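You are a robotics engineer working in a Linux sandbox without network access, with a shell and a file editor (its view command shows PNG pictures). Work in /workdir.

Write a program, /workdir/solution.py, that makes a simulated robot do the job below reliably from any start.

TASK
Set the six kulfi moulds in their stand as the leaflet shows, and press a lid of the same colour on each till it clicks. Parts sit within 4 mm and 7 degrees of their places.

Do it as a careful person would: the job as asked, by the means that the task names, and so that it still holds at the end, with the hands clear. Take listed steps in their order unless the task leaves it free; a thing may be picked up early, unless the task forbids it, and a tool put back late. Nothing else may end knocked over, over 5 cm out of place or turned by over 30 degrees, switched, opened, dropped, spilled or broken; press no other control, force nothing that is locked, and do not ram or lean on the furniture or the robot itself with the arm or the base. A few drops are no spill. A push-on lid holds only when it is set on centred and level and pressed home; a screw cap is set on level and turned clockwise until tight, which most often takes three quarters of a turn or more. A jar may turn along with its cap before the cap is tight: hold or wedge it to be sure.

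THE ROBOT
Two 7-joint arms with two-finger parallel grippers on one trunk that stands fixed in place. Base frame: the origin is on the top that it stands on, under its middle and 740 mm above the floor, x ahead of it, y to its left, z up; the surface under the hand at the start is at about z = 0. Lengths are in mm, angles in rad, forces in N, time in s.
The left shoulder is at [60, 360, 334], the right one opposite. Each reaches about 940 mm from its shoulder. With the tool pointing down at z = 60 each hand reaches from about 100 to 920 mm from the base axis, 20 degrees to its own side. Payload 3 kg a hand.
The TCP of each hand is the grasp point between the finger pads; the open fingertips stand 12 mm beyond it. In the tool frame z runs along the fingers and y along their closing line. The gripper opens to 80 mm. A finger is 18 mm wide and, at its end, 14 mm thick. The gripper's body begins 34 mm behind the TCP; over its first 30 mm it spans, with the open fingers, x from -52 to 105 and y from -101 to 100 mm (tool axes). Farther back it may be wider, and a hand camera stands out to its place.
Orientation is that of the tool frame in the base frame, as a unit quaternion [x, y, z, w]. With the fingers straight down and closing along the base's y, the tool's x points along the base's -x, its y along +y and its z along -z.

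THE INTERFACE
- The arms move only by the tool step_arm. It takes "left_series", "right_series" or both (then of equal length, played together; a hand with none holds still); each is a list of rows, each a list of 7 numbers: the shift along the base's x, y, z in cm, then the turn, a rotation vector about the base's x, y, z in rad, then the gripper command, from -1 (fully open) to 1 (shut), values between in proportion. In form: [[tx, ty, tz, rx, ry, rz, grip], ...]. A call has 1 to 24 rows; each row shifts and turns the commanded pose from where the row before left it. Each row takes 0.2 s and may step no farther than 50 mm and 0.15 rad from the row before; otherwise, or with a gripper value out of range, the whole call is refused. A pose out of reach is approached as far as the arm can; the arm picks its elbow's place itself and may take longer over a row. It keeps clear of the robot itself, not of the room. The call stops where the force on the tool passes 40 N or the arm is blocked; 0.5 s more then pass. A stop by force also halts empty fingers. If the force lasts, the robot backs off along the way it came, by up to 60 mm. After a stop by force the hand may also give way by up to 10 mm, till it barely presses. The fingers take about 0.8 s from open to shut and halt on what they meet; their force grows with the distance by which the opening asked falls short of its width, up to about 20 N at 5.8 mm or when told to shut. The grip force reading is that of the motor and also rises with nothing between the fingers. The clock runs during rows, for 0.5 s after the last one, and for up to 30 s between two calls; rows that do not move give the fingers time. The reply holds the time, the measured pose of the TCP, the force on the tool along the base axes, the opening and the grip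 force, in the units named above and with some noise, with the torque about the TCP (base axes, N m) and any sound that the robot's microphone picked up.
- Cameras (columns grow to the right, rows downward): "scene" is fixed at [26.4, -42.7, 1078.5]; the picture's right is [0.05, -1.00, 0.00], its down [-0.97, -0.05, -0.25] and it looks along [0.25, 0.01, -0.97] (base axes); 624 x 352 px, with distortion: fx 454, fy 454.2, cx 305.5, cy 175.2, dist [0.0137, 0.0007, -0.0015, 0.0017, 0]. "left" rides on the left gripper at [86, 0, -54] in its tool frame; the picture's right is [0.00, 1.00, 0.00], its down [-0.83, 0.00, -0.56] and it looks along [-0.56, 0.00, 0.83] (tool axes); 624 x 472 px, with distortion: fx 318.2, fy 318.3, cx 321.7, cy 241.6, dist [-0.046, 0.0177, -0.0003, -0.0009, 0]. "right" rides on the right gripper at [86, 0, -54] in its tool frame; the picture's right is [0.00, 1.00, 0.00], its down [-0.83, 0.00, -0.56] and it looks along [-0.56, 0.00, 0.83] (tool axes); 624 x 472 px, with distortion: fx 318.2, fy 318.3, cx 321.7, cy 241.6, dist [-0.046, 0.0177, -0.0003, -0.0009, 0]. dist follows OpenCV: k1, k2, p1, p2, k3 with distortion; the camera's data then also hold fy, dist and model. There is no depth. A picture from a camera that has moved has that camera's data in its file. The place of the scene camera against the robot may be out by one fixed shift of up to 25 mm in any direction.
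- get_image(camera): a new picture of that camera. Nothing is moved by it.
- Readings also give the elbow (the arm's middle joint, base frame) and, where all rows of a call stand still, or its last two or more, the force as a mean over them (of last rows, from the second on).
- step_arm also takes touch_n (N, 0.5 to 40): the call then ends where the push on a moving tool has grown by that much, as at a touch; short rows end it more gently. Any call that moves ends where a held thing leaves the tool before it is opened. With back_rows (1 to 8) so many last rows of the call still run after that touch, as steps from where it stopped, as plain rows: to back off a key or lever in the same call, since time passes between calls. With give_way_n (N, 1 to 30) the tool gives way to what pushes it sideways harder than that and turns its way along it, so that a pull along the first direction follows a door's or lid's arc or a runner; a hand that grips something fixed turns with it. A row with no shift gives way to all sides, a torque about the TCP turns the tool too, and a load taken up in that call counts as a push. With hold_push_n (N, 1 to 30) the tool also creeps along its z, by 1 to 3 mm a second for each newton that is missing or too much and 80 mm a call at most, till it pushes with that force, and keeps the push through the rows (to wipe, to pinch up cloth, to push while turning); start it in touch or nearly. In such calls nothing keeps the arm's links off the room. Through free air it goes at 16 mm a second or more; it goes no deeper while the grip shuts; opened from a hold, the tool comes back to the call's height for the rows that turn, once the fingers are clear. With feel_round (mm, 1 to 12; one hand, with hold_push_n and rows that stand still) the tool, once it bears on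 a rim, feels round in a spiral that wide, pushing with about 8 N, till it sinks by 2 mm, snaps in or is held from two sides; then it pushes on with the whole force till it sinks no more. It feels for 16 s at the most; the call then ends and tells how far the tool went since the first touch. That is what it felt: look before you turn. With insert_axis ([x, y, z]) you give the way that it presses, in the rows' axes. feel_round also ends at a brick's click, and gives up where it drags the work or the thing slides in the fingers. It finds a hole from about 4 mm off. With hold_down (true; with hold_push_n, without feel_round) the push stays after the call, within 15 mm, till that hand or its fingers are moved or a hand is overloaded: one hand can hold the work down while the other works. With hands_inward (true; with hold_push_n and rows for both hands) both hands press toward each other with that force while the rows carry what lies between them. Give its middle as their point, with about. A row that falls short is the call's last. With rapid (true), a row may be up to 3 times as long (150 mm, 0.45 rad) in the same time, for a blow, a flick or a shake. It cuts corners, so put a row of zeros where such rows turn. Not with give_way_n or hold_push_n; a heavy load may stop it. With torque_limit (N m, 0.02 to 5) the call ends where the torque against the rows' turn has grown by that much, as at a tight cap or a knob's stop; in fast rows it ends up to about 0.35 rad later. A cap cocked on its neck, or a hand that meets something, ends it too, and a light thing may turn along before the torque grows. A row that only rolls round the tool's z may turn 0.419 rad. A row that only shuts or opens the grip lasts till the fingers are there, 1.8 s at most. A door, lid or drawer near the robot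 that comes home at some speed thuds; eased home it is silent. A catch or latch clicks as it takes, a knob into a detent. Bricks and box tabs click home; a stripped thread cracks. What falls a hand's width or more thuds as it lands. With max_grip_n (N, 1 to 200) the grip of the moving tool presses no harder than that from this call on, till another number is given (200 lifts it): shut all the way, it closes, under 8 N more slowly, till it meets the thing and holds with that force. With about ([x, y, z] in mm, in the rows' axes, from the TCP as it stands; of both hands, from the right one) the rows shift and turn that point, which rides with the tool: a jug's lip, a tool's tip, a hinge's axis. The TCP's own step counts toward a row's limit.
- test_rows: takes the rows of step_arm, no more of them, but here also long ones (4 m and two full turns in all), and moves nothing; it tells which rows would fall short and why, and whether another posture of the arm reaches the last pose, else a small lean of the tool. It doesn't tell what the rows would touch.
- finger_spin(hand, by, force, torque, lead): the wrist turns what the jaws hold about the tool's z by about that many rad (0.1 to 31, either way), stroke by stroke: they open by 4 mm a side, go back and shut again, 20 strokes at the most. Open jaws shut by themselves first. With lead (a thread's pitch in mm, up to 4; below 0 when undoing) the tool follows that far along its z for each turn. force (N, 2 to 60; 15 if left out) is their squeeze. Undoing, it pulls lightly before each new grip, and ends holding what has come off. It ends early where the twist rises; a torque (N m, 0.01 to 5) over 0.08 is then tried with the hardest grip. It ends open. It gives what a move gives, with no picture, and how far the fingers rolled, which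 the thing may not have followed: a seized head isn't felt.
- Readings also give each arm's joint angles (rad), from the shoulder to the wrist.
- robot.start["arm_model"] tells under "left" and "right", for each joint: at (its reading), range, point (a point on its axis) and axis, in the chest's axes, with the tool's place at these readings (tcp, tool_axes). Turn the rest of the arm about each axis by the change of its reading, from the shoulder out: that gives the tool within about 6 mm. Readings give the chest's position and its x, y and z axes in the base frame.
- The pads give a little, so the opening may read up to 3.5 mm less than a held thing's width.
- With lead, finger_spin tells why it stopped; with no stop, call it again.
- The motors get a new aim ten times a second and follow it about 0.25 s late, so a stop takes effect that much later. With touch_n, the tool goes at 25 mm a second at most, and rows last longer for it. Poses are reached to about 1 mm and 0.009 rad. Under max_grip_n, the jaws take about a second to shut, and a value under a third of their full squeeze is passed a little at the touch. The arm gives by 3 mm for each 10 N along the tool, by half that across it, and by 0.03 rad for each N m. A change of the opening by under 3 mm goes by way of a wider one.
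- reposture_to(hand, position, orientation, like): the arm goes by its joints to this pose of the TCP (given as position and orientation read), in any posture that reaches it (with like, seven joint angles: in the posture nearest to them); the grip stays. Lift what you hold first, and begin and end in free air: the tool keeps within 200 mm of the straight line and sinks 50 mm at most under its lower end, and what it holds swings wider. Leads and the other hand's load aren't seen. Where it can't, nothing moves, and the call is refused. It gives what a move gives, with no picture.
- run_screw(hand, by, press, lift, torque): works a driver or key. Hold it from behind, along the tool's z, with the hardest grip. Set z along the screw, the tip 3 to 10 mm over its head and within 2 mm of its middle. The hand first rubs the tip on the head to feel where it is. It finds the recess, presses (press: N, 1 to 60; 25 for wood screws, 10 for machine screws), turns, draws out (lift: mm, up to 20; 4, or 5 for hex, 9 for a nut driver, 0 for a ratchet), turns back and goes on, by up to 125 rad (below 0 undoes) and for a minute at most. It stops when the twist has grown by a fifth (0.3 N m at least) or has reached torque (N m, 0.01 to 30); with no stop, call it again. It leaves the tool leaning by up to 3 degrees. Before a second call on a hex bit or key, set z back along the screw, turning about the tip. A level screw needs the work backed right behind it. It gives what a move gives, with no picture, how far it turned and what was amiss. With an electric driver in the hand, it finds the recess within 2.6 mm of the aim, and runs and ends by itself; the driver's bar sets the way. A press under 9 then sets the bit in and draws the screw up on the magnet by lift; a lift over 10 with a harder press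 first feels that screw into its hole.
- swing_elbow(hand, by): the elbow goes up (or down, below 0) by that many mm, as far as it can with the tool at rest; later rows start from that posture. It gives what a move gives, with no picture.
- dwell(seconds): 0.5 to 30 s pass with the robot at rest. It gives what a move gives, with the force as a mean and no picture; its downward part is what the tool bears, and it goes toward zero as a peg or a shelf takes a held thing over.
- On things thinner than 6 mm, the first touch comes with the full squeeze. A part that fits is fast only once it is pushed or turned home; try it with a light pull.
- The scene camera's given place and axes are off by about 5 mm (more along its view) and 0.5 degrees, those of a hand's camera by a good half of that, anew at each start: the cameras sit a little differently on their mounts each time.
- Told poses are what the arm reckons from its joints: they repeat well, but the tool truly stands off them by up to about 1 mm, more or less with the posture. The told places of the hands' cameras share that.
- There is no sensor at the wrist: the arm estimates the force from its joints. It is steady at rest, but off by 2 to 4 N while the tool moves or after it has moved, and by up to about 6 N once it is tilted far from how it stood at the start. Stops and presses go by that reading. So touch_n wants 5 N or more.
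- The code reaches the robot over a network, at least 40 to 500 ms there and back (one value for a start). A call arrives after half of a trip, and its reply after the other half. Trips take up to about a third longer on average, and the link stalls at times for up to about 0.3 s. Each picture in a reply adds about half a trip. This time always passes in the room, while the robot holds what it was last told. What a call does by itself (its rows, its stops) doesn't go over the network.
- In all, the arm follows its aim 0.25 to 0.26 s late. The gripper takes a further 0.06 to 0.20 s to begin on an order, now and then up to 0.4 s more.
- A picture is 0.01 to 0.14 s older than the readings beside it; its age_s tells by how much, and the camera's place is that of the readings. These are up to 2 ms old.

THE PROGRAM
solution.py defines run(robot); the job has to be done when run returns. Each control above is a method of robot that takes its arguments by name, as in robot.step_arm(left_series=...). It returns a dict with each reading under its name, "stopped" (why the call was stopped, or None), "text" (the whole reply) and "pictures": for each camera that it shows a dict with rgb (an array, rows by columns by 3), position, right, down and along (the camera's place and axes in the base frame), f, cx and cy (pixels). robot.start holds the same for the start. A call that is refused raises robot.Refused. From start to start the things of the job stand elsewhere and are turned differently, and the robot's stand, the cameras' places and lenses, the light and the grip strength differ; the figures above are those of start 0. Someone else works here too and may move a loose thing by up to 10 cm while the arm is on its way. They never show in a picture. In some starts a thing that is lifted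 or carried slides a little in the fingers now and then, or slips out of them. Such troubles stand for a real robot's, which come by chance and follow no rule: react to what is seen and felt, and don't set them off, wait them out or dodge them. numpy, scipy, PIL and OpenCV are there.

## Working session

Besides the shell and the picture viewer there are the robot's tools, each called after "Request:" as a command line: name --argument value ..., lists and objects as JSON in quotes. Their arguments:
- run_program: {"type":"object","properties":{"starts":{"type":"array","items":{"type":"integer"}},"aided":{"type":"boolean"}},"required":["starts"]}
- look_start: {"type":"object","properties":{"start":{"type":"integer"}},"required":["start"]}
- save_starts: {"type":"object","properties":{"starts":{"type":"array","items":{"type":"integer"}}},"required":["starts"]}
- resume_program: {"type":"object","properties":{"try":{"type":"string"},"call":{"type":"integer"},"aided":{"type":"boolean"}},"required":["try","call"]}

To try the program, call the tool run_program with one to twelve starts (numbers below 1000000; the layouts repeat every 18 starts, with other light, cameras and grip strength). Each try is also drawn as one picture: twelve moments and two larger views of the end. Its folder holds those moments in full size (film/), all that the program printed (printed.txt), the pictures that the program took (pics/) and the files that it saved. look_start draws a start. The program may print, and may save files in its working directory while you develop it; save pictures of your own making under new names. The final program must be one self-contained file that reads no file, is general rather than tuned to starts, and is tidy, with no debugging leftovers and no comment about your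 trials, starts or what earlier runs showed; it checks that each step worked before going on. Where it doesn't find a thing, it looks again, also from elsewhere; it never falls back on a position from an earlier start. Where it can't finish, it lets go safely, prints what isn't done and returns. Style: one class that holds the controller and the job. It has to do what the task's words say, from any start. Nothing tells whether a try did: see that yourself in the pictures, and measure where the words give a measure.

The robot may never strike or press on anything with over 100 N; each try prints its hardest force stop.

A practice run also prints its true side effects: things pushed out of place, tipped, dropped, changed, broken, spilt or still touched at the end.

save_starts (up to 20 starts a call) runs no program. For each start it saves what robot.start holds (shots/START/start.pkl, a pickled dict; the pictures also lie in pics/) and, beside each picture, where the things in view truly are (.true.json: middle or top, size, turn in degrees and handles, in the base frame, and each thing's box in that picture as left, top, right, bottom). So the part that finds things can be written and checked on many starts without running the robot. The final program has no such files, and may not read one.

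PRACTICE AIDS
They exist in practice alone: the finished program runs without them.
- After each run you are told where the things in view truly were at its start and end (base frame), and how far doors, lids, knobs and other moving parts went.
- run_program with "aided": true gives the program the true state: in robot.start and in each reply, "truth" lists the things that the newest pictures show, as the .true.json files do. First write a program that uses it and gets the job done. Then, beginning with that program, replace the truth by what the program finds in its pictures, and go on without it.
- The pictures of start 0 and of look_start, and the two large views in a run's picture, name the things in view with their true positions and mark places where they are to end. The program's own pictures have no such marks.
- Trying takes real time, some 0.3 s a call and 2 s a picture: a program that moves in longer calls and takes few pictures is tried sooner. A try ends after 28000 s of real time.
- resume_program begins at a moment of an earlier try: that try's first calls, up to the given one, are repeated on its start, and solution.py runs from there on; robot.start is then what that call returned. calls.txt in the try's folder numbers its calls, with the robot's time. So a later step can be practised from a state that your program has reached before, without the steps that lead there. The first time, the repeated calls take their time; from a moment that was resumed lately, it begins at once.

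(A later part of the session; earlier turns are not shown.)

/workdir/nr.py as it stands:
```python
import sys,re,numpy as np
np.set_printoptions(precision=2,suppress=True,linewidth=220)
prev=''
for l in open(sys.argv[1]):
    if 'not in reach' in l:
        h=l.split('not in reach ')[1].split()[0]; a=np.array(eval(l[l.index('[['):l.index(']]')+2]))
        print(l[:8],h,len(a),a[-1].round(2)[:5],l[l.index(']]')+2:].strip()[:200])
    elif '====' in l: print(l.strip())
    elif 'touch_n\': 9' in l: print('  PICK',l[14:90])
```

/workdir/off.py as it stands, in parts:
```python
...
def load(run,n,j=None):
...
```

View /workdir/v/a.png

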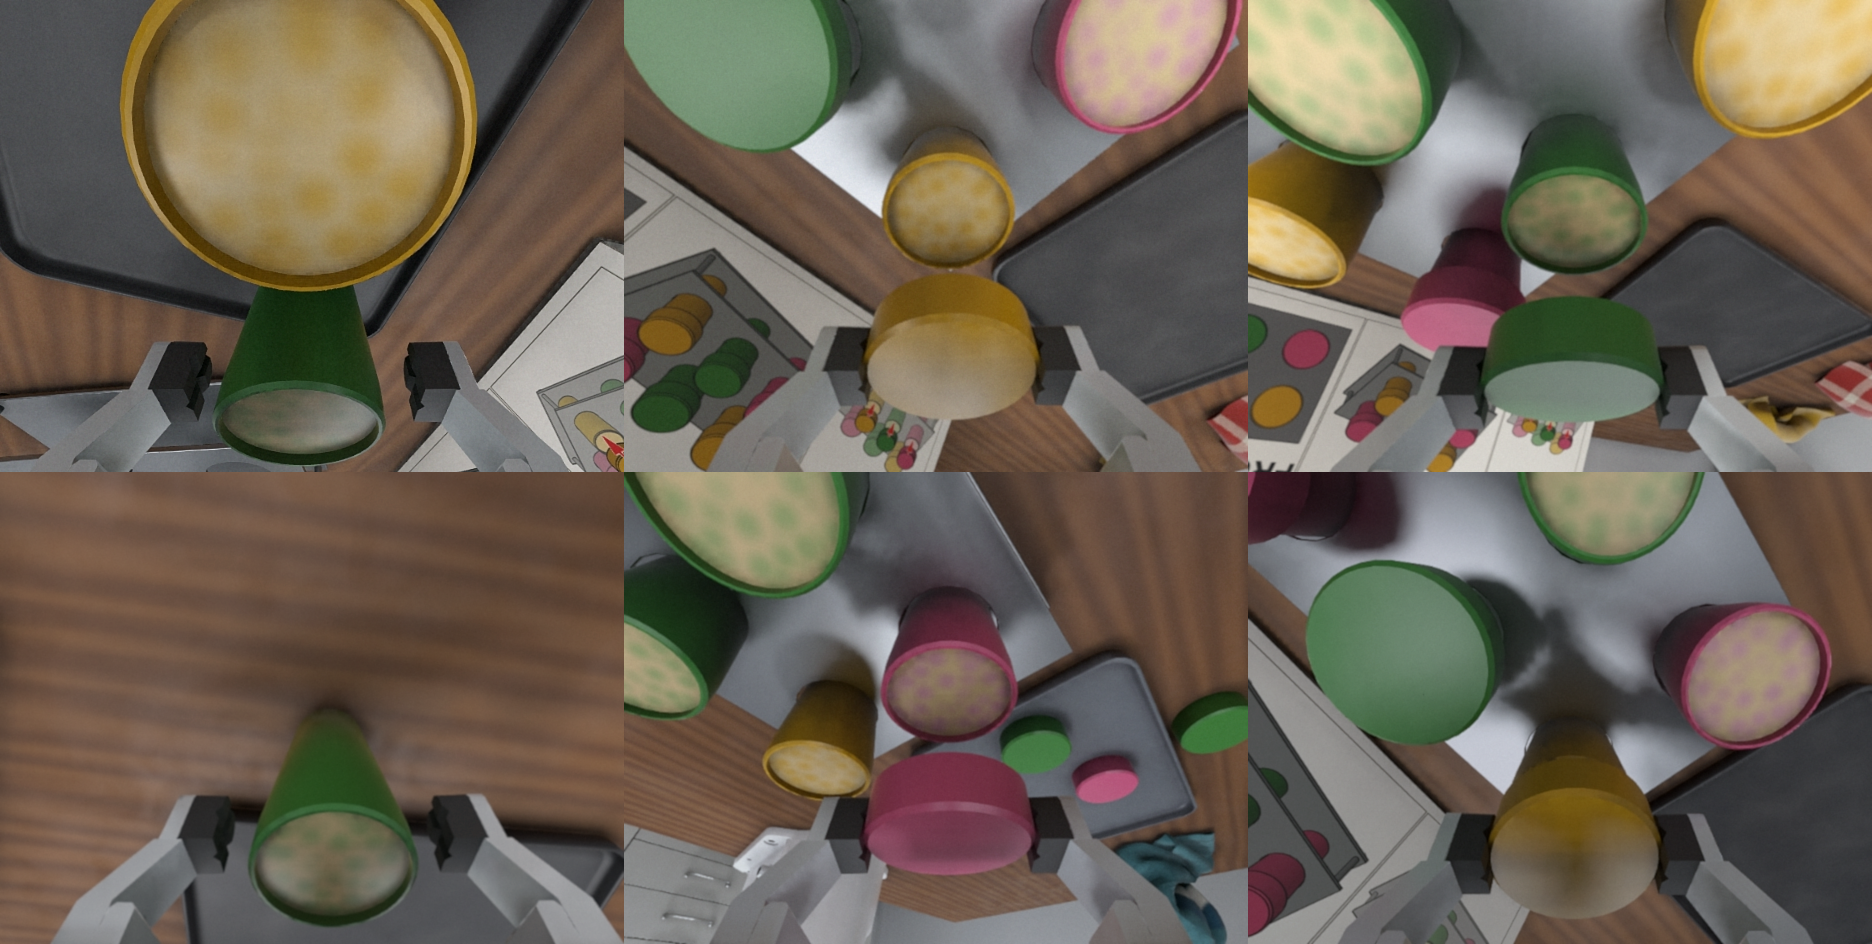

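```bash
cd /workdir && grep -n "step ('lid', 0)" -A34 runs/010_start6/log.txt | cut -c1-230 | sed -n 12,36p;  sed -n 258,280p runs/010_start6/log.txt | cut -c1-230; echo; grep -n "step ('lid', 3)" -A30 runs/010_start1/log.txt | cut -c1-230 | sed -n 12,31p
```

```text
213-[ 243.5] send left 6 {} [ 221.7  -202.2   120.5    -0.07   -0.2     0.  ] F [-0.6, -1.6, -0.4] gap 50.2  
214-[ 248.0] send left 16 {} [ 380.8  -192.1   122.9    -2.23   -0.2     0.  ] F [0.4, -0.3, 1.6] gap 50.2  
215-[ 248.0] look 41 left
216-[ 248.0]     truth pink kulfi mould [395.0, -173.0, 46.0] [7.0, 85.0] tilt 0
217-[ 248.0]     truth pink mould lid [381.0, -191.0, 116.0] [107.0, 124.0] tilt 0
218-[ 248.0]     measure_hold lid pink [-0.4  -0.04  3.26 -0.2   0.  ] [ 381.   -191.77  126.17] sup 0.82 score 0.82 seen 0.62
219-[ 248.0]     measure_hold lid pink [-0.42 -0.05  3.28 -0.2   0.  ] [ 381.01 -191.75  126.18] sup 0.82 score 0.82 seen 0.62
220-[ 248.0]     sight_rim mould pink [ 393.86 -174.41   85.  ]  sup 0.47 score 0.47 seen 1.00
221-[ 249.5] send left 3 {} [ 393.5  -174.8   103.     -2.23   -0.2    -0.  ] F [-0.8, -0.5, 0.4] gap 50.2  
222-[ 249.5] look 42 left
223-[ 249.5]     truth pink kulfi mould [395.0, -173.0, 46.0] [7.0, 85.0] tilt 0
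224-[ 249.5]     truth pink mould lid [394.0, -173.0, 96.0] [88.0, 105.0] tilt 0
225-[ 249.5]     measure_hold lid pink [-0.57 -0.07  3.34 -0.2   0.  ] [ 393.79 -174.32  106.34] sup 0.76 score 0.76 seen 0.62
226-[ 249.5]     measure_hold lid pink [-0.59 -0.06  3.35 -0.2   0.  ] [ 393.81 -174.31  106.35] sup 0.76 score 0.76 seen 0.62
227-[ 250.8] send left 2 {} [ 393.2  -174.6   100.6    -2.23   -0.2     0.  ] F [0.3, -0.3, 1.5] gap 50.2  
228-[ 251.9] send left 2 {} [ 393.8  -174.9   101.2    -2.23   -0.2     0.  ] F [0.2, -0.4, 0.5] gap 50.2  
229-[ 254.4] send left 10 {'touch_n': 14} [ 395.   -175.     90.5    -2.23   -0.21    0.01] F [-0.7, 0.6, 2.3] gap 50.2  stopped in row 10 (left hand): the force on the tool changed by as much as was asked; the commanded pose now 
230-[ 256.1] send left 5 {} [ 394.8  -174.9   175.     -2.23   -0.21    0.01] F [0.2, -0.7, 0.0] gap 50.2  
231-[ 257.1] send right 1 {} [ 390.6  -419.2   349.6    -0.      0.6    -0.01] F [-0.1, -0.5, -1.6] gap 64.2  
232-[ 262.5] send left 23 {} [390.4 419.4 350.6  -0.    0.6  -0. ] F [0.4, 0.6, -0.6] gap 50.2  
233-[ 263.9] send left 4 {} [449.9  399.   351.     0.     0.25  -0.  ] F [-0.6, -0.1, 0.1] gap 50.2  
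234-[ 263.9] look 43 left
235-[ 263.9]     truth pink mould lid [447.0, 399.0, 346.0] [321.0, 371.0] tilt 32
236-[ 266.4] send left 8 {} [419.4  130.3  349.5    0.     0.15   0.  ] F [1.3, 0.5, 0.8] gap 50.2  
[ 297.8] send left 22 {} [ 378.8  -192.8   122.6    -2.23   -0.2     0.  ] F [-0.7, 0.5, 1.3] gap 50.2  
[ 297.8] look 51 left
[ 297.8]     truth pink kulfi mould [395.0, -172.0, 46.0] [7.0, 85.0] tilt 0
[ 297.8]     truth pink mould lid [380.0, -192.0, 116.0] [104.0, 128.0] tilt 7
[ 297.8]     measure_hold lid pink [-0.78 -0.69  1.78 -0.22  0.  ] [ 378.71 -191.78  124.39] sup 0.31 score 0.31 seen 0.63
[ 297.8]     measure_hold lid pink [-0.1  -0.07  3.59 -0.32 -0.01] [ 378.53 -192.99  126.17] sup 0.87 score 0.87 seen 0.61
[ 297.8]     sight_rim mould pink [ 393.88 -173.66   85.  ]  sup 0.44 score 0.44 seen 1.00
[ 299.6] send left 4 {} [ 394.7  -174.2   102.8    -2.23   -0.31   -0.  ] F [-0.2, -0.6, 1.9] gap 50.2  
[ 299.6] look 52 left
[ 299.6]     truth pink kulfi mould [395.0, -172.0, 46.0] [7.0, 85.0] tilt 0
[ 299.6]     truth pink mould lid [394.0, -173.0, 96.0] [88.0, 105.0] tilt 0
[ 299.6]     measure_hold lid pink [-0.32 -0.1   3.63 -0.32 -0.  ] [ 394.82 -173.88  106.43] sup 0.84 score 0.84 seen 0.61
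[ 299.6]     measure_hold lid pink [-0.36 -0.1   3.64 -0.32 -0.  ] [ 394.84 -173.85  106.44] sup 0.84 score 0.84 seen 0.61
[ 301.0] send left 2 {} [ 393.3  -173.9   101.7    -2.23   -0.32   -0.  ] F [0.6, 0.2, 1.4] gap 50.2  
[ 302.0] send left 2 {} [ 394.5  -174.2   100.6    -2.23   -0.32   -0.  ] F [0.1, -0.4, 1.8] gap 50.2  
[ 303.0] send left 2 {} [ 393.6  -173.9   100.6    -2.23   -0.32   -0.01] F [0.4, -0.1, 1.4] gap 50.2  
[ 305.6] send left 10 {'touch_n': 14} [ 394.6  -174.5    89.3    -2.23   -0.32   -0.01] F [-0.5, 0.8, 12.3] gap 50.2 snap 
[ 307.6] send left 1 {} [ 394.8  -174.4    89.3    -2.23   -0.32   -0.01] F [0.2, -0.3, 0.1] gap 61.2  
[ 309.1] send left 4 {} [ 393.5  -174.1   148.5    -2.23   -0.31   -0.01] F [1.0, -1.9, 0.4] gap 61.2  
[ 309.1] look 53 left
[ 309.1]     truth pink kulfi mould [396.0, -172.0, 46.0] [7.0, 85.0] tilt 0
[ 309.1]     truth pink mould lid [396.0, -172.0, 82.0] [74.0, 91.0] tilt 0
[ 309.1]     inspect lid pink [ 396.   -172.35   92.35]  sup 0.82 score 0.82 seen 1.00

356-[ 459.5] send right 5 {} [ 403.6  -357.3   120.6    -0.86    0.65    0.01] F [-1.7, 0.8, -1.5] gap 49.9  
357-[ 468.2] send right 32 {} [308.   -76.3  127.5    3.59   0.64   0.01] F [1.6, -0.7, -3.9] gap 49.7  
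358-[ 468.2] look 66 right
359-[ 468.2]     truth yellow mould lid [309.0, -76.0, 118.0] [109.0, 127.0] tilt 1
360-[ 468.2]     measure_hold lid yellow [-0.02  0.02 -0.91  0.62  0.01] [308.04 -76.3  126.59] sup 0.78 score 0.78 seen 0.56
361-[ 468.2]     measure_hold lid yellow [-0.01  0.02 -0.83  0.62  0.01] [308.03 -76.3  126.67] sup 0.78 score 0.78 seen 0.56
362-[ 468.2]     sight_rim mould yellow [351.36 -56.37  84.99]  sup 0.95 score 0.95 seen 0.98
363-[ 470.8] send right 5 {} [350.3  -57.5  108.     3.6    0.63   0.  ] F [-0.2, -1.7, -4.4] gap 49.7  
364-[ 470.8] look 67 right
365-[ 470.8]     truth yellow kulfi mould [352.0, -56.0, 46.0] [7.0, 85.0] tilt 0
366-[ 470.8]     truth yellow mould lid [351.0, -57.0, 99.0] [90.0, 107.0] tilt 0
367-[ 470.8]     measure_hold lid yellow [-0.    0.   -0.83  0.62  0.  ] [350.3  -57.49 107.17] sup 0.67 score 0.67 seen 0.56
368-[ 470.8]     measure_hold lid yellow [-1.66  0.   -0.6   0.72  0.01] [351.73 -56.8  107.25] sup 0.59 score 0.59 seen 0.58
369-[ 472.6] send right 2 {} [351.9  -56.6  104.1    3.6    0.63   0.  ] F [-0.1, -1.4, -4.3] gap 49.7  
370-[ 473.8] send right 2 {} [351.8  -56.6  104.1    3.6    0.63   0.  ] F [0.4, -1.0, -4.3] gap 49.7  
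371-[ 475.0] send right 2 {} [351.   -56.3  105.7    3.6    0.63   0.01] F [0.9, -2.5, -3.7] gap 49.7  
372-[ 476.2] send right 2 {} [351.   -56.3  105.7    3.6    0.63   0.01] F [1.1, -2.9, -4.2] gap 49.7  
373-[ 477.5] send right 2 {} [351.   -56.4  105.6    3.6    0.63   0.  ] F [-0.8, -1.5, -3.7] gap 49.7  
374-[ 478.7] send right 2 {} [351.6  -56.5  104.8    3.6    0.63   0.  ] F [0.2, -1.7, -4.2] gap 49.7  
375-[ 480.7] send right 10 {'touch_n': 14} [351.5  -56.3   98.6    3.6    0.62   0.01] F [0.7, -1.9, -3.7] gap 49.7  
```

```bash
cd /workdir && grep -n "step ('mould', 1)" -A8 runs/010_start9/log.txt | cut -c1-230; grep -n "step ('mould', 4)" -A26 runs/010_start9/log.txt | cut -c1-230; grep -h "left the tool" -B3 runs/010_start5/log.txt | cut -c1-200; grep "survey" runs/010_start10/log.txt | cut -c1-520 | head -5
```

```text
72:[ 105.0] ==== step ('mould', 1)
73-[ 110.2] send left 9 {} [362.3 390.8 165.    0.1   0.   -0. ] F [-0.8, -0.6, -0.2] gap 63.8  
74-[ 110.2] look 19 left
75-[ 110.2]     truth green kulfi mould [363.0, 391.0, 43.0] [4.0, 82.0] tilt 0
76-[ 110.2]     sight mould green [362.53 391.24  82.94]  sup 0.88 score 0.88 seen 1.00
77-[ 112.1] send left 3 {} [364.3 391.4  98.4   0.1  -0.    0. ] F [-1.0, 0.7, -0.2] gap 63.8  
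78-[ 113.4] send left 2 {'touch_n': 9} [363.7 391.6  94.    0.1  -0.   -0. ] F [-1.4, 1.6, -1.0] gap 63.6  stopped in row 1 (left hand): the force on the tool changed by as much as was asked; the commanded pose now lies on the row
79-[ 114.5] send left 1 {} [363.5 391.6  93.9   0.1  -0.    0. ] F [-1.1, 1.7, -1.4] gap 73.7  
80-[ 116.3] send left 5 {} [363.9 391.2 175.7   0.1  -0.    0. ] F [-0.7, 0.5, -0.6] gap 73.7  
187:[ 249.8] ==== step ('mould', 4)
188-[ 260.6] send left 34 {} [225.9  474.7  164.7    0.61   0.65   0.  ] F [-1.7, 0.6, -2.6] gap 63.6  
189-[ 260.6] look 40 left
190-[ 260.6]     truth green kulfi mould [225.0, 474.0, 39.0] [0.0, 78.0] tilt 0
191-[ 260.6]     sight mould green [225.17 474.38  78.37]  sup 0.93 score 0.93 seen 1.00
192-[ 262.4] send left 3 {} [225.3  474.8   94.     0.6    0.65  -0.  ] F [-1.7, -0.7, -1.9] gap 63.6  
193-[ 264.5] send left 2 {'touch_n': 9} [224.8  473.9   66.1    0.6    0.65  -0.  ] F [-1.3, 0.9, -1.8] gap 63.6  
194-[ 264.5] look 41 left
195-[ 264.5]     truth green kulfi mould [225.0, 474.0, 39.0] [0.0, 78.0] tilt 0
196-[ 264.5]     sight mould green [225.13 474.62  78.53]  sup 0.73 score 0.73 seen 1.00
197-[ 266.8] send left 1 {} [224.9  473.8   66.2    0.6    0.65   0.  ] F [-1.6, 0.2, -1.9] gap 43.9  
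198-[ 268.6] send left 5 {} [224.9  473.4  165.2    0.6    0.65   0.  ] F [-2.4, 0.4, -4.1] gap 43.9  
199-[ 272.8] send left 9 {} [568.8  490.1  167.5    0.25   0.65  -0.  ] F [-2.5, -1.0, -2.9] gap 43.9  
200-[ 274.2] send left 3 {} [569.7  489.4   83.3    0.25   0.65  -0.  ] F [-1.9, 0.0, -2.6] gap 43.9  
201-[ 276.4] send left 8 {'touch_n': 6} [569.8  490.1   66.     0.25   0.65  -0.  ] F [-1.9, 0.5, -1.7] gap 43.9  stopped in row 7 (left hand): the force on the tool changed by as much as was asked; the commanded pose now lies on 
202-[ 277.9] send left 1 {} [568.8  489.4   66.     0.25   0.65  -0.  ] F [-1.2, 0.2, -1.9] gap 54.7  
203-[ 279.9] send left 6 {} [568.6  490.1  166.2    0.25   0.65  -0.  ] F [-2.2, 1.0, -1.9] gap 54.7  
204-[ 281.2] send left 1 {} [568.7  490.   166.1    0.25   0.65  -0.  ] F [-2.2, 1.2, -1.9] gap 64.8  
205-[ 282.4] send left 2 {} [568.6  490.   175.     0.25   0.65  -0.  ] F [-2.0, 0.5, -2.0] gap 64.8  
206-[ 283.6] send right 1 {} [ 389.9 -419.1  349.2    0.     0.6    0. ] F [-2.6, 0.0, 0.4] gap 64.6  
207-[ 286.0] send left 7 {} [389.8 419.9 350.4   0.    0.6   0. ] F [-2.7, 1.7, -0.8] gap 64.8  
208-[ 288.0] send left 6 {} [505.   279.7  350.    -0.     0.25  -0.  ] F [-1.0, 1.0, -0.7] gap 64.8  
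209-[ 288.0] look 42 left
210-[ 290.8] send left 8 {} [475.4    9.9  349.4   -0.     0.15   0.01] F [-3.7, 1.0, -1.6] gap 64.8  
211-[ 290.8] look 43 left
212-[ 292.9] send left 5 {} [424.4   90.3  350.7    0.01   0.6   -0.  ] F [-2.1, 0.0, -1.4] gap 64.8  
213-[ 292.9] look 44 left
[ 467.9]     sight lid pink [ 213.31 -512.03   16.82]  sup 0.76 score 0.76 seen 1.00
[ 469.8] send right 1 {} [ 213.   -512.5    16.6    -1.3     0.65   -0.  ] F [1.0, 2.4, 0.3] gap 49.8  
[ 471.6] send right 6 {} [ 213.5  -511.8   120.1    -1.3     0.65   -0.  ] F [1.9, 0.7, 0.2] gap 49.8  
[ 474.0] send right 27 {} [ 234.6  -381.7   121.9    -0.32    0.65   -0.01] F [0.3, 1.5, -1.4] gap 0.0 thud stopped in row 9 (right hand): the held thing left the tool; the commanded pose is now the m
[  57.4] survey 127 [('lid', 'green', [224.0, -285.0, 18.0]), ('lid', 'pink', [358.0, -426.0, 18.0]), ('mould', 'yellow', [318.0, 175.0, 81.0]), ('lid', 'green', [477.0, -259.0, 19.0]), ('mould', 'green', [400.0, 108.0, 82.0]), ('lid', 'yellow', [438.0, -142.0, 19.0]), ('mould', 'pink', [501.0, 170.0, 80.0]), ('lid', 'pink', [580.0, -433.0, 18.0]), ('mould', 'yellow', [318.0, 253.0, 80.0]), ('lid', 'yellow', [318.0, -288.0, 19.0]), ('mould', 'pink', [223.0, 243.0, 80.0])] [array([ 361.25, -373.67,   13.02,    1.57]
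[ 196.9] survey 49 [('lid', 'green', [477.0, -257.0, 19.0]), ('lid', 'green', [224.0, -283.0, 19.0]), ('mould', 'pink', [501.0, 169.0, 80.0]), ('lid', 'yellow', [438.0, -143.0, 19.0]), ('lid', 'pink', [359.0, -425.0, 18.0]), ('lid', 'pink', [579.0, -433.0, 18.0]), ('lid', 'yellow', [318.0, -289.0, 18.0]), ('mould', 'green', [227.0, 128.0, 80.0])] [array([ 360.73, -373.83,   12.95,    1.57])] [array([-3.77, -3.47, -1.83, -2.12,  2.64,  0.15]), array([ 0.62,  3.03,  0.35,  4.72,  0.44, -0.1 ])]
[ 240.9] survey 46 [('lid', 'green', [479.0, -258.0, 18.0]), ('lid', 'green', [224.0, -285.0, 18.0]), ('lid', 'pink', [358.0, -427.0, 18.0]), ('mould', 'pink', [500.0, 168.0, 80.0]), ('lid', 'yellow', [439.0, -144.0, 19.0]), ('lid', 'yellow', [318.0, -289.0, 18.0]), ('lid', 'pink', [580.0, -433.0, 18.0])] [array([ 360.98, -373.71,   12.86,    1.57]), array([359.38, 175.44,  13.24,   1.57])] [array([-3.77, -3.47, -1.83, -2.12,  2.64,  0.15]), array([ 0.62,  3.03,  0.35,  4.72,  0.44, -0.1 ])]
[ 276.1] survey 54 [('lid', 'green', [477.0, -258.0, 19.0]), ('lid', 'yellow', [438.0, -144.0, 19.0]), ('lid', 'yellow', [318.0, -288.0, 18.0]), ('lid', 'green', [224.0, -285.0, 18.0]), ('lid', 'pink', [579.0, -433.0, 18.0]), ('mould', 'pink', [500.0, 170.0, 81.0]), ('lid', 'pink', [358.0, -427.0, 18.0])] [array([ 360.96, -373.57,   12.86,    1.57]), array([362.66, 178.04,  13.01,   1.58])] [array([-3.77, -3.47, -1.83, -2.12,  2.64,  0.15]), array([ 0.62,  3.03,  0.35,  4.72,  0.44, -0.1 ])]
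[ 306.1] survey 41 [('lid', 'pink', [358.0, -426.0, 18.0]), ('lid', 'green', [223.0, -285.0, 18.0]), ('lid', 'green', [477.0, -259.0, 19.0]), ('lid', 'yellow', [438.0, -142.0, 18.0]), ('mould', 'pink', [501.0, 169.0, 80.0]), ('lid', 'pink', [580.0, -433.0, 18.0]), ('lid', 'yellow', [316.0, -289.0, 18.0]), ('mould', 'green', [226.0, 126.0, 80.0])] [array([ 360.97, -374.19,   13.02,    1.57]), array([359.7 , 175.61,  13.16,   1.58])] [array([-3.77, -3.47, -1.83, -2.12,  2.64,  0.15]), array([ 0.62,  3.03,  0.35,  4.7
```

```bash
cd /workdir && sed -n 375p runs/010_start1/log.txt; sed -n 229p runs/010_start6/log.txt; grep -n "survey\|truth green\|left the tool" runs/010_start9/log.txt | cut -c1-330 | sed -n 1,22p;  grep -n "left the tool" -B14 -A3 runs/010_start9/log.txt | cut -c1-260
```

```text
[ 480.7] send right 10 {'touch_n': 14} [351.5  -56.3   98.6    3.6    0.62   0.01] F [0.7, -1.9, -3.7] gap 49.7  
[ 254.4] send left 10 {'touch_n': 14} [ 395.   -175.     90.5    -2.23   -0.21    0.01] F [-0.7, 0.6, 2.3] gap 50.2  stopped in row 10 (left hand): the force on the tool changed by as much as was asked; the commanded pose now lies on the row's line, as far along as the tool got
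16:[  19.4]     truth green kulfi mould [363.0, 391.0, 43.0] [4.0, 82.0] tilt 0
45:[  64.6] survey 129 [('mould', 'pink', [416.0, 179.0, 79.0]), ('mould', 'pink', [434.0, 410.0, 81.0]), ('mould', 'yellow', [485.0, 24.0, 79.0]), ('lid', 'green', [219.0, -191.0, 18.0]), ('mould', 'green', [362.0, 391.0, 81.0]), ('mould', 'yellow', [348.0, 485.0, 81.0]), ('lid', 'green', [238.0, -104.0, 19.0]), ('lid', 'pink',
75:[ 110.2]     truth green kulfi mould [363.0, 391.0, 43.0] [4.0, 82.0] tilt 0
104:[ 141.6] survey 53 [('mould', 'pink', [434.0, 410.0, 81.0]), ('mould', 'yellow', [348.0, 486.0, 81.0]), ('mould', 'green', [387.0, 321.0, 82.0]), ('lid', 'green', [218.0, -190.0, 19.0]), ('lid', 'yellow', [214.0, -325.0, 19.0]), ('lid', 'green', [238.0, -104.0, 19.0]), ('lid', 'pink', [414.0, -83.0, 18.0]), ('lid', 'pink', [
107:[ 158.5]     truth green kulfi mould [387.0, 320.0, 43.0] [4.0, 82.0] tilt 0
112:[ 162.4]     truth green kulfi mould [387.0, 320.0, 43.0] [4.0, 82.0] tilt 0
118:[ 170.6]     truth green kulfi mould [292.0, 114.0, 137.0] [98.0, 176.0] tilt 0
130:[ 183.8]     truth green kulfi mould [292.0, 115.0, 46.0] [7.0, 85.0] tilt 0
190:[ 260.6]     truth green kulfi mould [225.0, 474.0, 39.0] [0.0, 78.0] tilt 0
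195:[ 264.5]     truth green kulfi mould [225.0, 474.0, 39.0] [0.0, 78.0] tilt 0
228:[ 309.7] survey 49 [('mould', 'pink', [434.0, 411.0, 81.0]), ('lid', 'pink', [413.0, -86.0, 19.0]), ('lid', 'green', [218.0, -191.0, 18.0]), ('lid', 'pink', [565.0, -240.0, 19.0]), ('lid', 'green', [238.0, -103.0, 19.0]), ('lid', 'yellow', [213.0, -326.0, 18.0]), ('lid', 'yellow', [547.0, -355.0, 19.0]), ('mould', 'green', [
231:[ 327.3]     truth green kulfi mould [569.0, 490.0, 39.0] [0.0, 78.0] tilt 0
236:[ 331.2]     truth green kulfi mould [569.0, 490.0, 39.0] [0.0, 78.0] tilt 0
240:[ 336.9] send left 13 {} [569.2  489.8  165.3    0.24   0.    -0.  ] F [-0.7, 0.9, -1.1] gap 0.0  stopped in row 1 (left hand): the held thing left the tool; the commanded pose is now the measured one
264:[ 367.6] survey 62 [('mould', 'pink', [434.0, 411.0, 82.0]), ('lid', 'green', [218.0, -190.0, 18.0]), ('lid', 'yellow', [215.0, -326.0, 19.0]), ('lid', 'green', [237.0, -103.0, 19.0]), ('lid', 'yellow', [548.0, -356.0, 18.0]), ('lid', 'pink', [413.0, -86.0, 19.0]), ('lid', 'pink', [566.0, -242.0, 18.0])] [array([ 358.57, -17
284:[ 401.5] survey 48 [('mould', 'pink', [434.0, 411.0, 81.0]), ('lid', 'green', [239.0, -104.0, 19.0]), ('lid', 'green', [217.0, -190.0, 18.0]), ('lid', 'pink', [414.0, -85.0, 18.0]), ('lid', 'yellow', [216.0, -326.0, 19.0]), ('lid', 'pink', [566.0, -241.0, 18.0]), ('lid', 'yellow', [547.0, -355.0, 19.0])] [array([ 359.61, -17
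307:[ 439.6] survey 47 [('mould', 'pink', [435.0, 410.0, 81.0]), ('lid', 'green', [218.0, -191.0, 19.0]), ('lid', 'green', [238.0, -104.0, 19.0]), ('lid', 'pink', [414.0, -83.0, 18.0]), ('lid', 'yellow', [549.0, -357.0, 18.0]), ('lid', 'pink', [565.0, -240.0, 18.0]), ('lid', 'yellow', [216.0, -327.0, 19.0])] [array([ 359.85, -17
330:[ 473.4] survey 55 [('mould', 'pink', [434.0, 411.0, 81.0]), ('lid', 'pink', [413.0, -86.0, 19.0]), ('lid', 'green', [219.0, -191.0, 18.0]), ('lid', 'pink', [565.0, -240.0, 19.0]), ('lid', 'green', [238.0, -103.0, 19.0]), ('lid', 'yellow', [547.0, -355.0, 19.0]), ('lid', 'yellow', [213.0, -326.0, 18.0])] [array([ 359.34, -17
226-[ 309.7] send right 3 {} [ 389.9 -419.7  350.    -0.     0.6    0. ] F [-0.2, 0.8, -0.9] gap 64.6  
227-[ 309.7]     stand [256.79 107.43  46.    -1.39]
228-[ 309.7] survey 49 [('mould', 'pink', [434.0, 411.0, 81.0]), ('lid', 'pink', [413.0, -86.0, 19.0]), ('lid', 'green', [218.0, -191.0, 18.0]), ('lid', 'pink', [565.0, -240.0, 19.0]), ('lid', 'green', [238.0, -103.0, 19.0]), ('lid', 'yellow', [213.0, -326.0, 
229-[ 327.3] send left 7 {} [569.4  488.8  165.6    0.25  -0.    -0.  ] F [-1.8, 1.2, -0.1] gap 64.8  
230-[ 327.3] look 50 left
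231-[ 327.3]     truth green kulfi mould [569.0, 490.0, 39.0] [0.0, 78.0] tilt 0
232-[ 327.3]     sight mould green [568.93 489.97  79.14]  sup 0.82 score 0.72 seen 1.00
233-[ 329.2] send left 3 {} [569.6  490.6   93.9    0.25   0.     0.  ] F [-1.7, 1.1, -1.0] gap 64.8  
234-[ 331.2] send left 2 {'touch_n': 9} [569.3  490.2   65.7    0.25   0.     0.  ] F [-0.3, 1.3, -0.1] gap 64.8  
235-[ 331.2] look 51 left
236-[ 331.2]     truth green kulfi mould [569.0, 490.0, 39.0] [0.0, 78.0] tilt 0
237-[ 331.2]     sight mould green [569.41 490.2   78.5 ]  sup 0.61 score 0.53 seen 1.00
238-[ 333.6] send left 1 {} [569.3  490.2   65.8    0.25  -0.    -0.  ] F [-0.3, 1.1, -0.3] gap 43.9  
239-[ 335.5] send left 5 {} [569.2  490.   165.3    0.25   0.     0.  ] F [-2.2, 0.7, -1.5] gap 29.8  
240:[ 336.9] send left 13 {} [569.2  489.8  165.3    0.24   0.    -0.  ] F [-0.7, 0.9, -1.1] gap 0.0  stopped in row 1 (left hand): the held thing left the tool; the commanded pose is now the measured one
241-[ 338.4] send left 1 {} [569.2  490.1  165.2    0.24  -0.    -0.  ] F [-0.2, 0.5, -1.2] gap 60.2  
242-[ 339.6] send left 2 {} [569.4  490.   175.     0.24  -0.    -0.  ] F [-1.8, 0.8, -0.7] gap 60.2  
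243-[ 340.7] send right 1 {} [ 390.1 -419.5  349.9   -0.     0.6    0. ] F [-0.6, -0.2, 0.5] gap 74.7  
```

```bash
cd /workdir && python - <<'E'
import pickle,glob,numpy as np
np.set_printoptions(precision=2,suppress=True,linewidth=200)
s=pickle.load(open('shots/0/start.pkl','rb'))
am=s['arm_model']['right']
print(am if not isinstance(am,dict) else {k:v for k,v in am.items()})
for n in (65,66,67,76,77,78):
    r=pickle.load(open(f'runs/010_start1/view{n:03d}.pkl','rb'))['reading']
    print(n,r['right_position'],r['right_joint angles'],r['right_elbow'])
E
grep -c "not in reach" runs/010_*/log.txt; for s in 1 4 5 7 8; do python nr.py runs/010_start$s/log.txt | grep -v "====\|PICK" | cut -c1-70; done
```

```text
{'at': [0.10263, -0.05323, 0.10804, 2.14344, 0.00803, 1.04947, 0.20333], 'range': [[-2.86234, 2.86234], [-1.72788, 1.72788], [-2.86234, 2.86234], [0.10472, 3.03687], [-2.86234, 2.86234], [-0.57596, 3.12414], [-3.64774, 2.07694]], 'point': [[60.0, -360.0, 0.0], [60.0, -360.0, 0.0], [43.3, -361.7, 315.6], [123.8, -344.5, 320.0], [490.0, -267.0, 200.9], [490.0, -267.0, 200.9], [576.3, -248.8, 94.0]], 'axis': [[0.0, 0.0, 1.0], [-0.1024, 0.9947, 0.0], [-0.053, -0.0055, 0.9986], [-0.2089, 0.9779, -0.0057], [0.8494, 0.1785, -0.4966], [-0.205, 0.9788, 0.0013], [0.0013, 0.0016, -1.0]], 'slides': [False, False, False, False, False, False, False], 'tcp': [576.4, -248.6, -6.0], 'tool_axes': [[-1.0, -0.003, -0.0013], [-0.003, 1.0, 0.0016], [0.0013, 0.0016, -1.0]]}
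65 [403.4, -357.0, 21.2] [-2.22, -0.766, 2.155, 2.435, 1.122, 1.286, -0.161] [267.1, -200.8, 530.1]
66 [308.0, -76.3, 127.5] [-0.724, -0.642, 1.702, 3.03, -0.417, -0.567, -1.995] [-33.9, -168.0, 580.9]
67 [350.3, -57.5, 108.0] [-1.246, -0.449, 2.217, 2.909, 0.033, -0.567, -2.515] [64.1, -167.0, 597.0]
76 [306.6, -69.5, 127.2] [-0.627, -0.483, 1.824, 3.014, 0.175, -0.356, -2.285] [-27.1, -199.0, 604.0]
77 [350.0, -56.0, 107.1] [-1.009, -0.552, 2.07, 2.892, 0.084, -0.44, -2.276] [15.1, -152.8, 582.0]
78 [351.5, -56.2, 152.3] [-0.688, -0.464, 1.737, 2.932, 0.122, -0.318, -2.374] [-7.0, -199.9, 611.0]
runs/010_start1/log.txt:0
runs/010_start10/log.txt:4
runs/010_start11/log.txt:0
runs/010_start2/log.txt:0
runs/010_start4/log.txt:0
runs/010_start5/log.txt:10
runs/010_start6/log.txt:0
runs/010_start7/log.txt:2
runs/010_start8/log.txt:0
runs/010_start9/log.txt:0
[ 431.9] left 2 [ 215.1  -319.19   16.39   -2.92    0.  ] 
[ 431.9] left 3 [ 215.1  -319.19   16.39   -2.92    0.  ] 
[ 431.9] left 2 [ 215.1  -319.19   16.39   -0.3     0.  ] 
[ 431.9] left 3 [ 215.1  -319.19   16.39   -0.3     0.  ] 
[ 431.9] left 2 [ 215.1  -319.19   16.39   -1.87    0.  ] 
[ 431.9] left 3 [ 215.1  -319.19   16.39   -1.87    0.  ] 
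[ 431.9] left 2 [ 215.1  -319.19   16.39   -2.39    0.  ] 
[ 431.9] left 3 [ 215.1  -319.19   16.39   -2.39    0.  ] 
[ 431.9] left 2 [ 215.1  -319.19   16.39   -3.44    0.  ] 
[ 431.9] left 3 [ 215.1  -319.19   16.39   -3.44    0.  ] 
[ 120.4] right 2 [218.84 276.85  67.05   1.33   0.  ] 
[ 120.4] right 3 [218.84 276.85  67.05   1.33   0.  ] 
```

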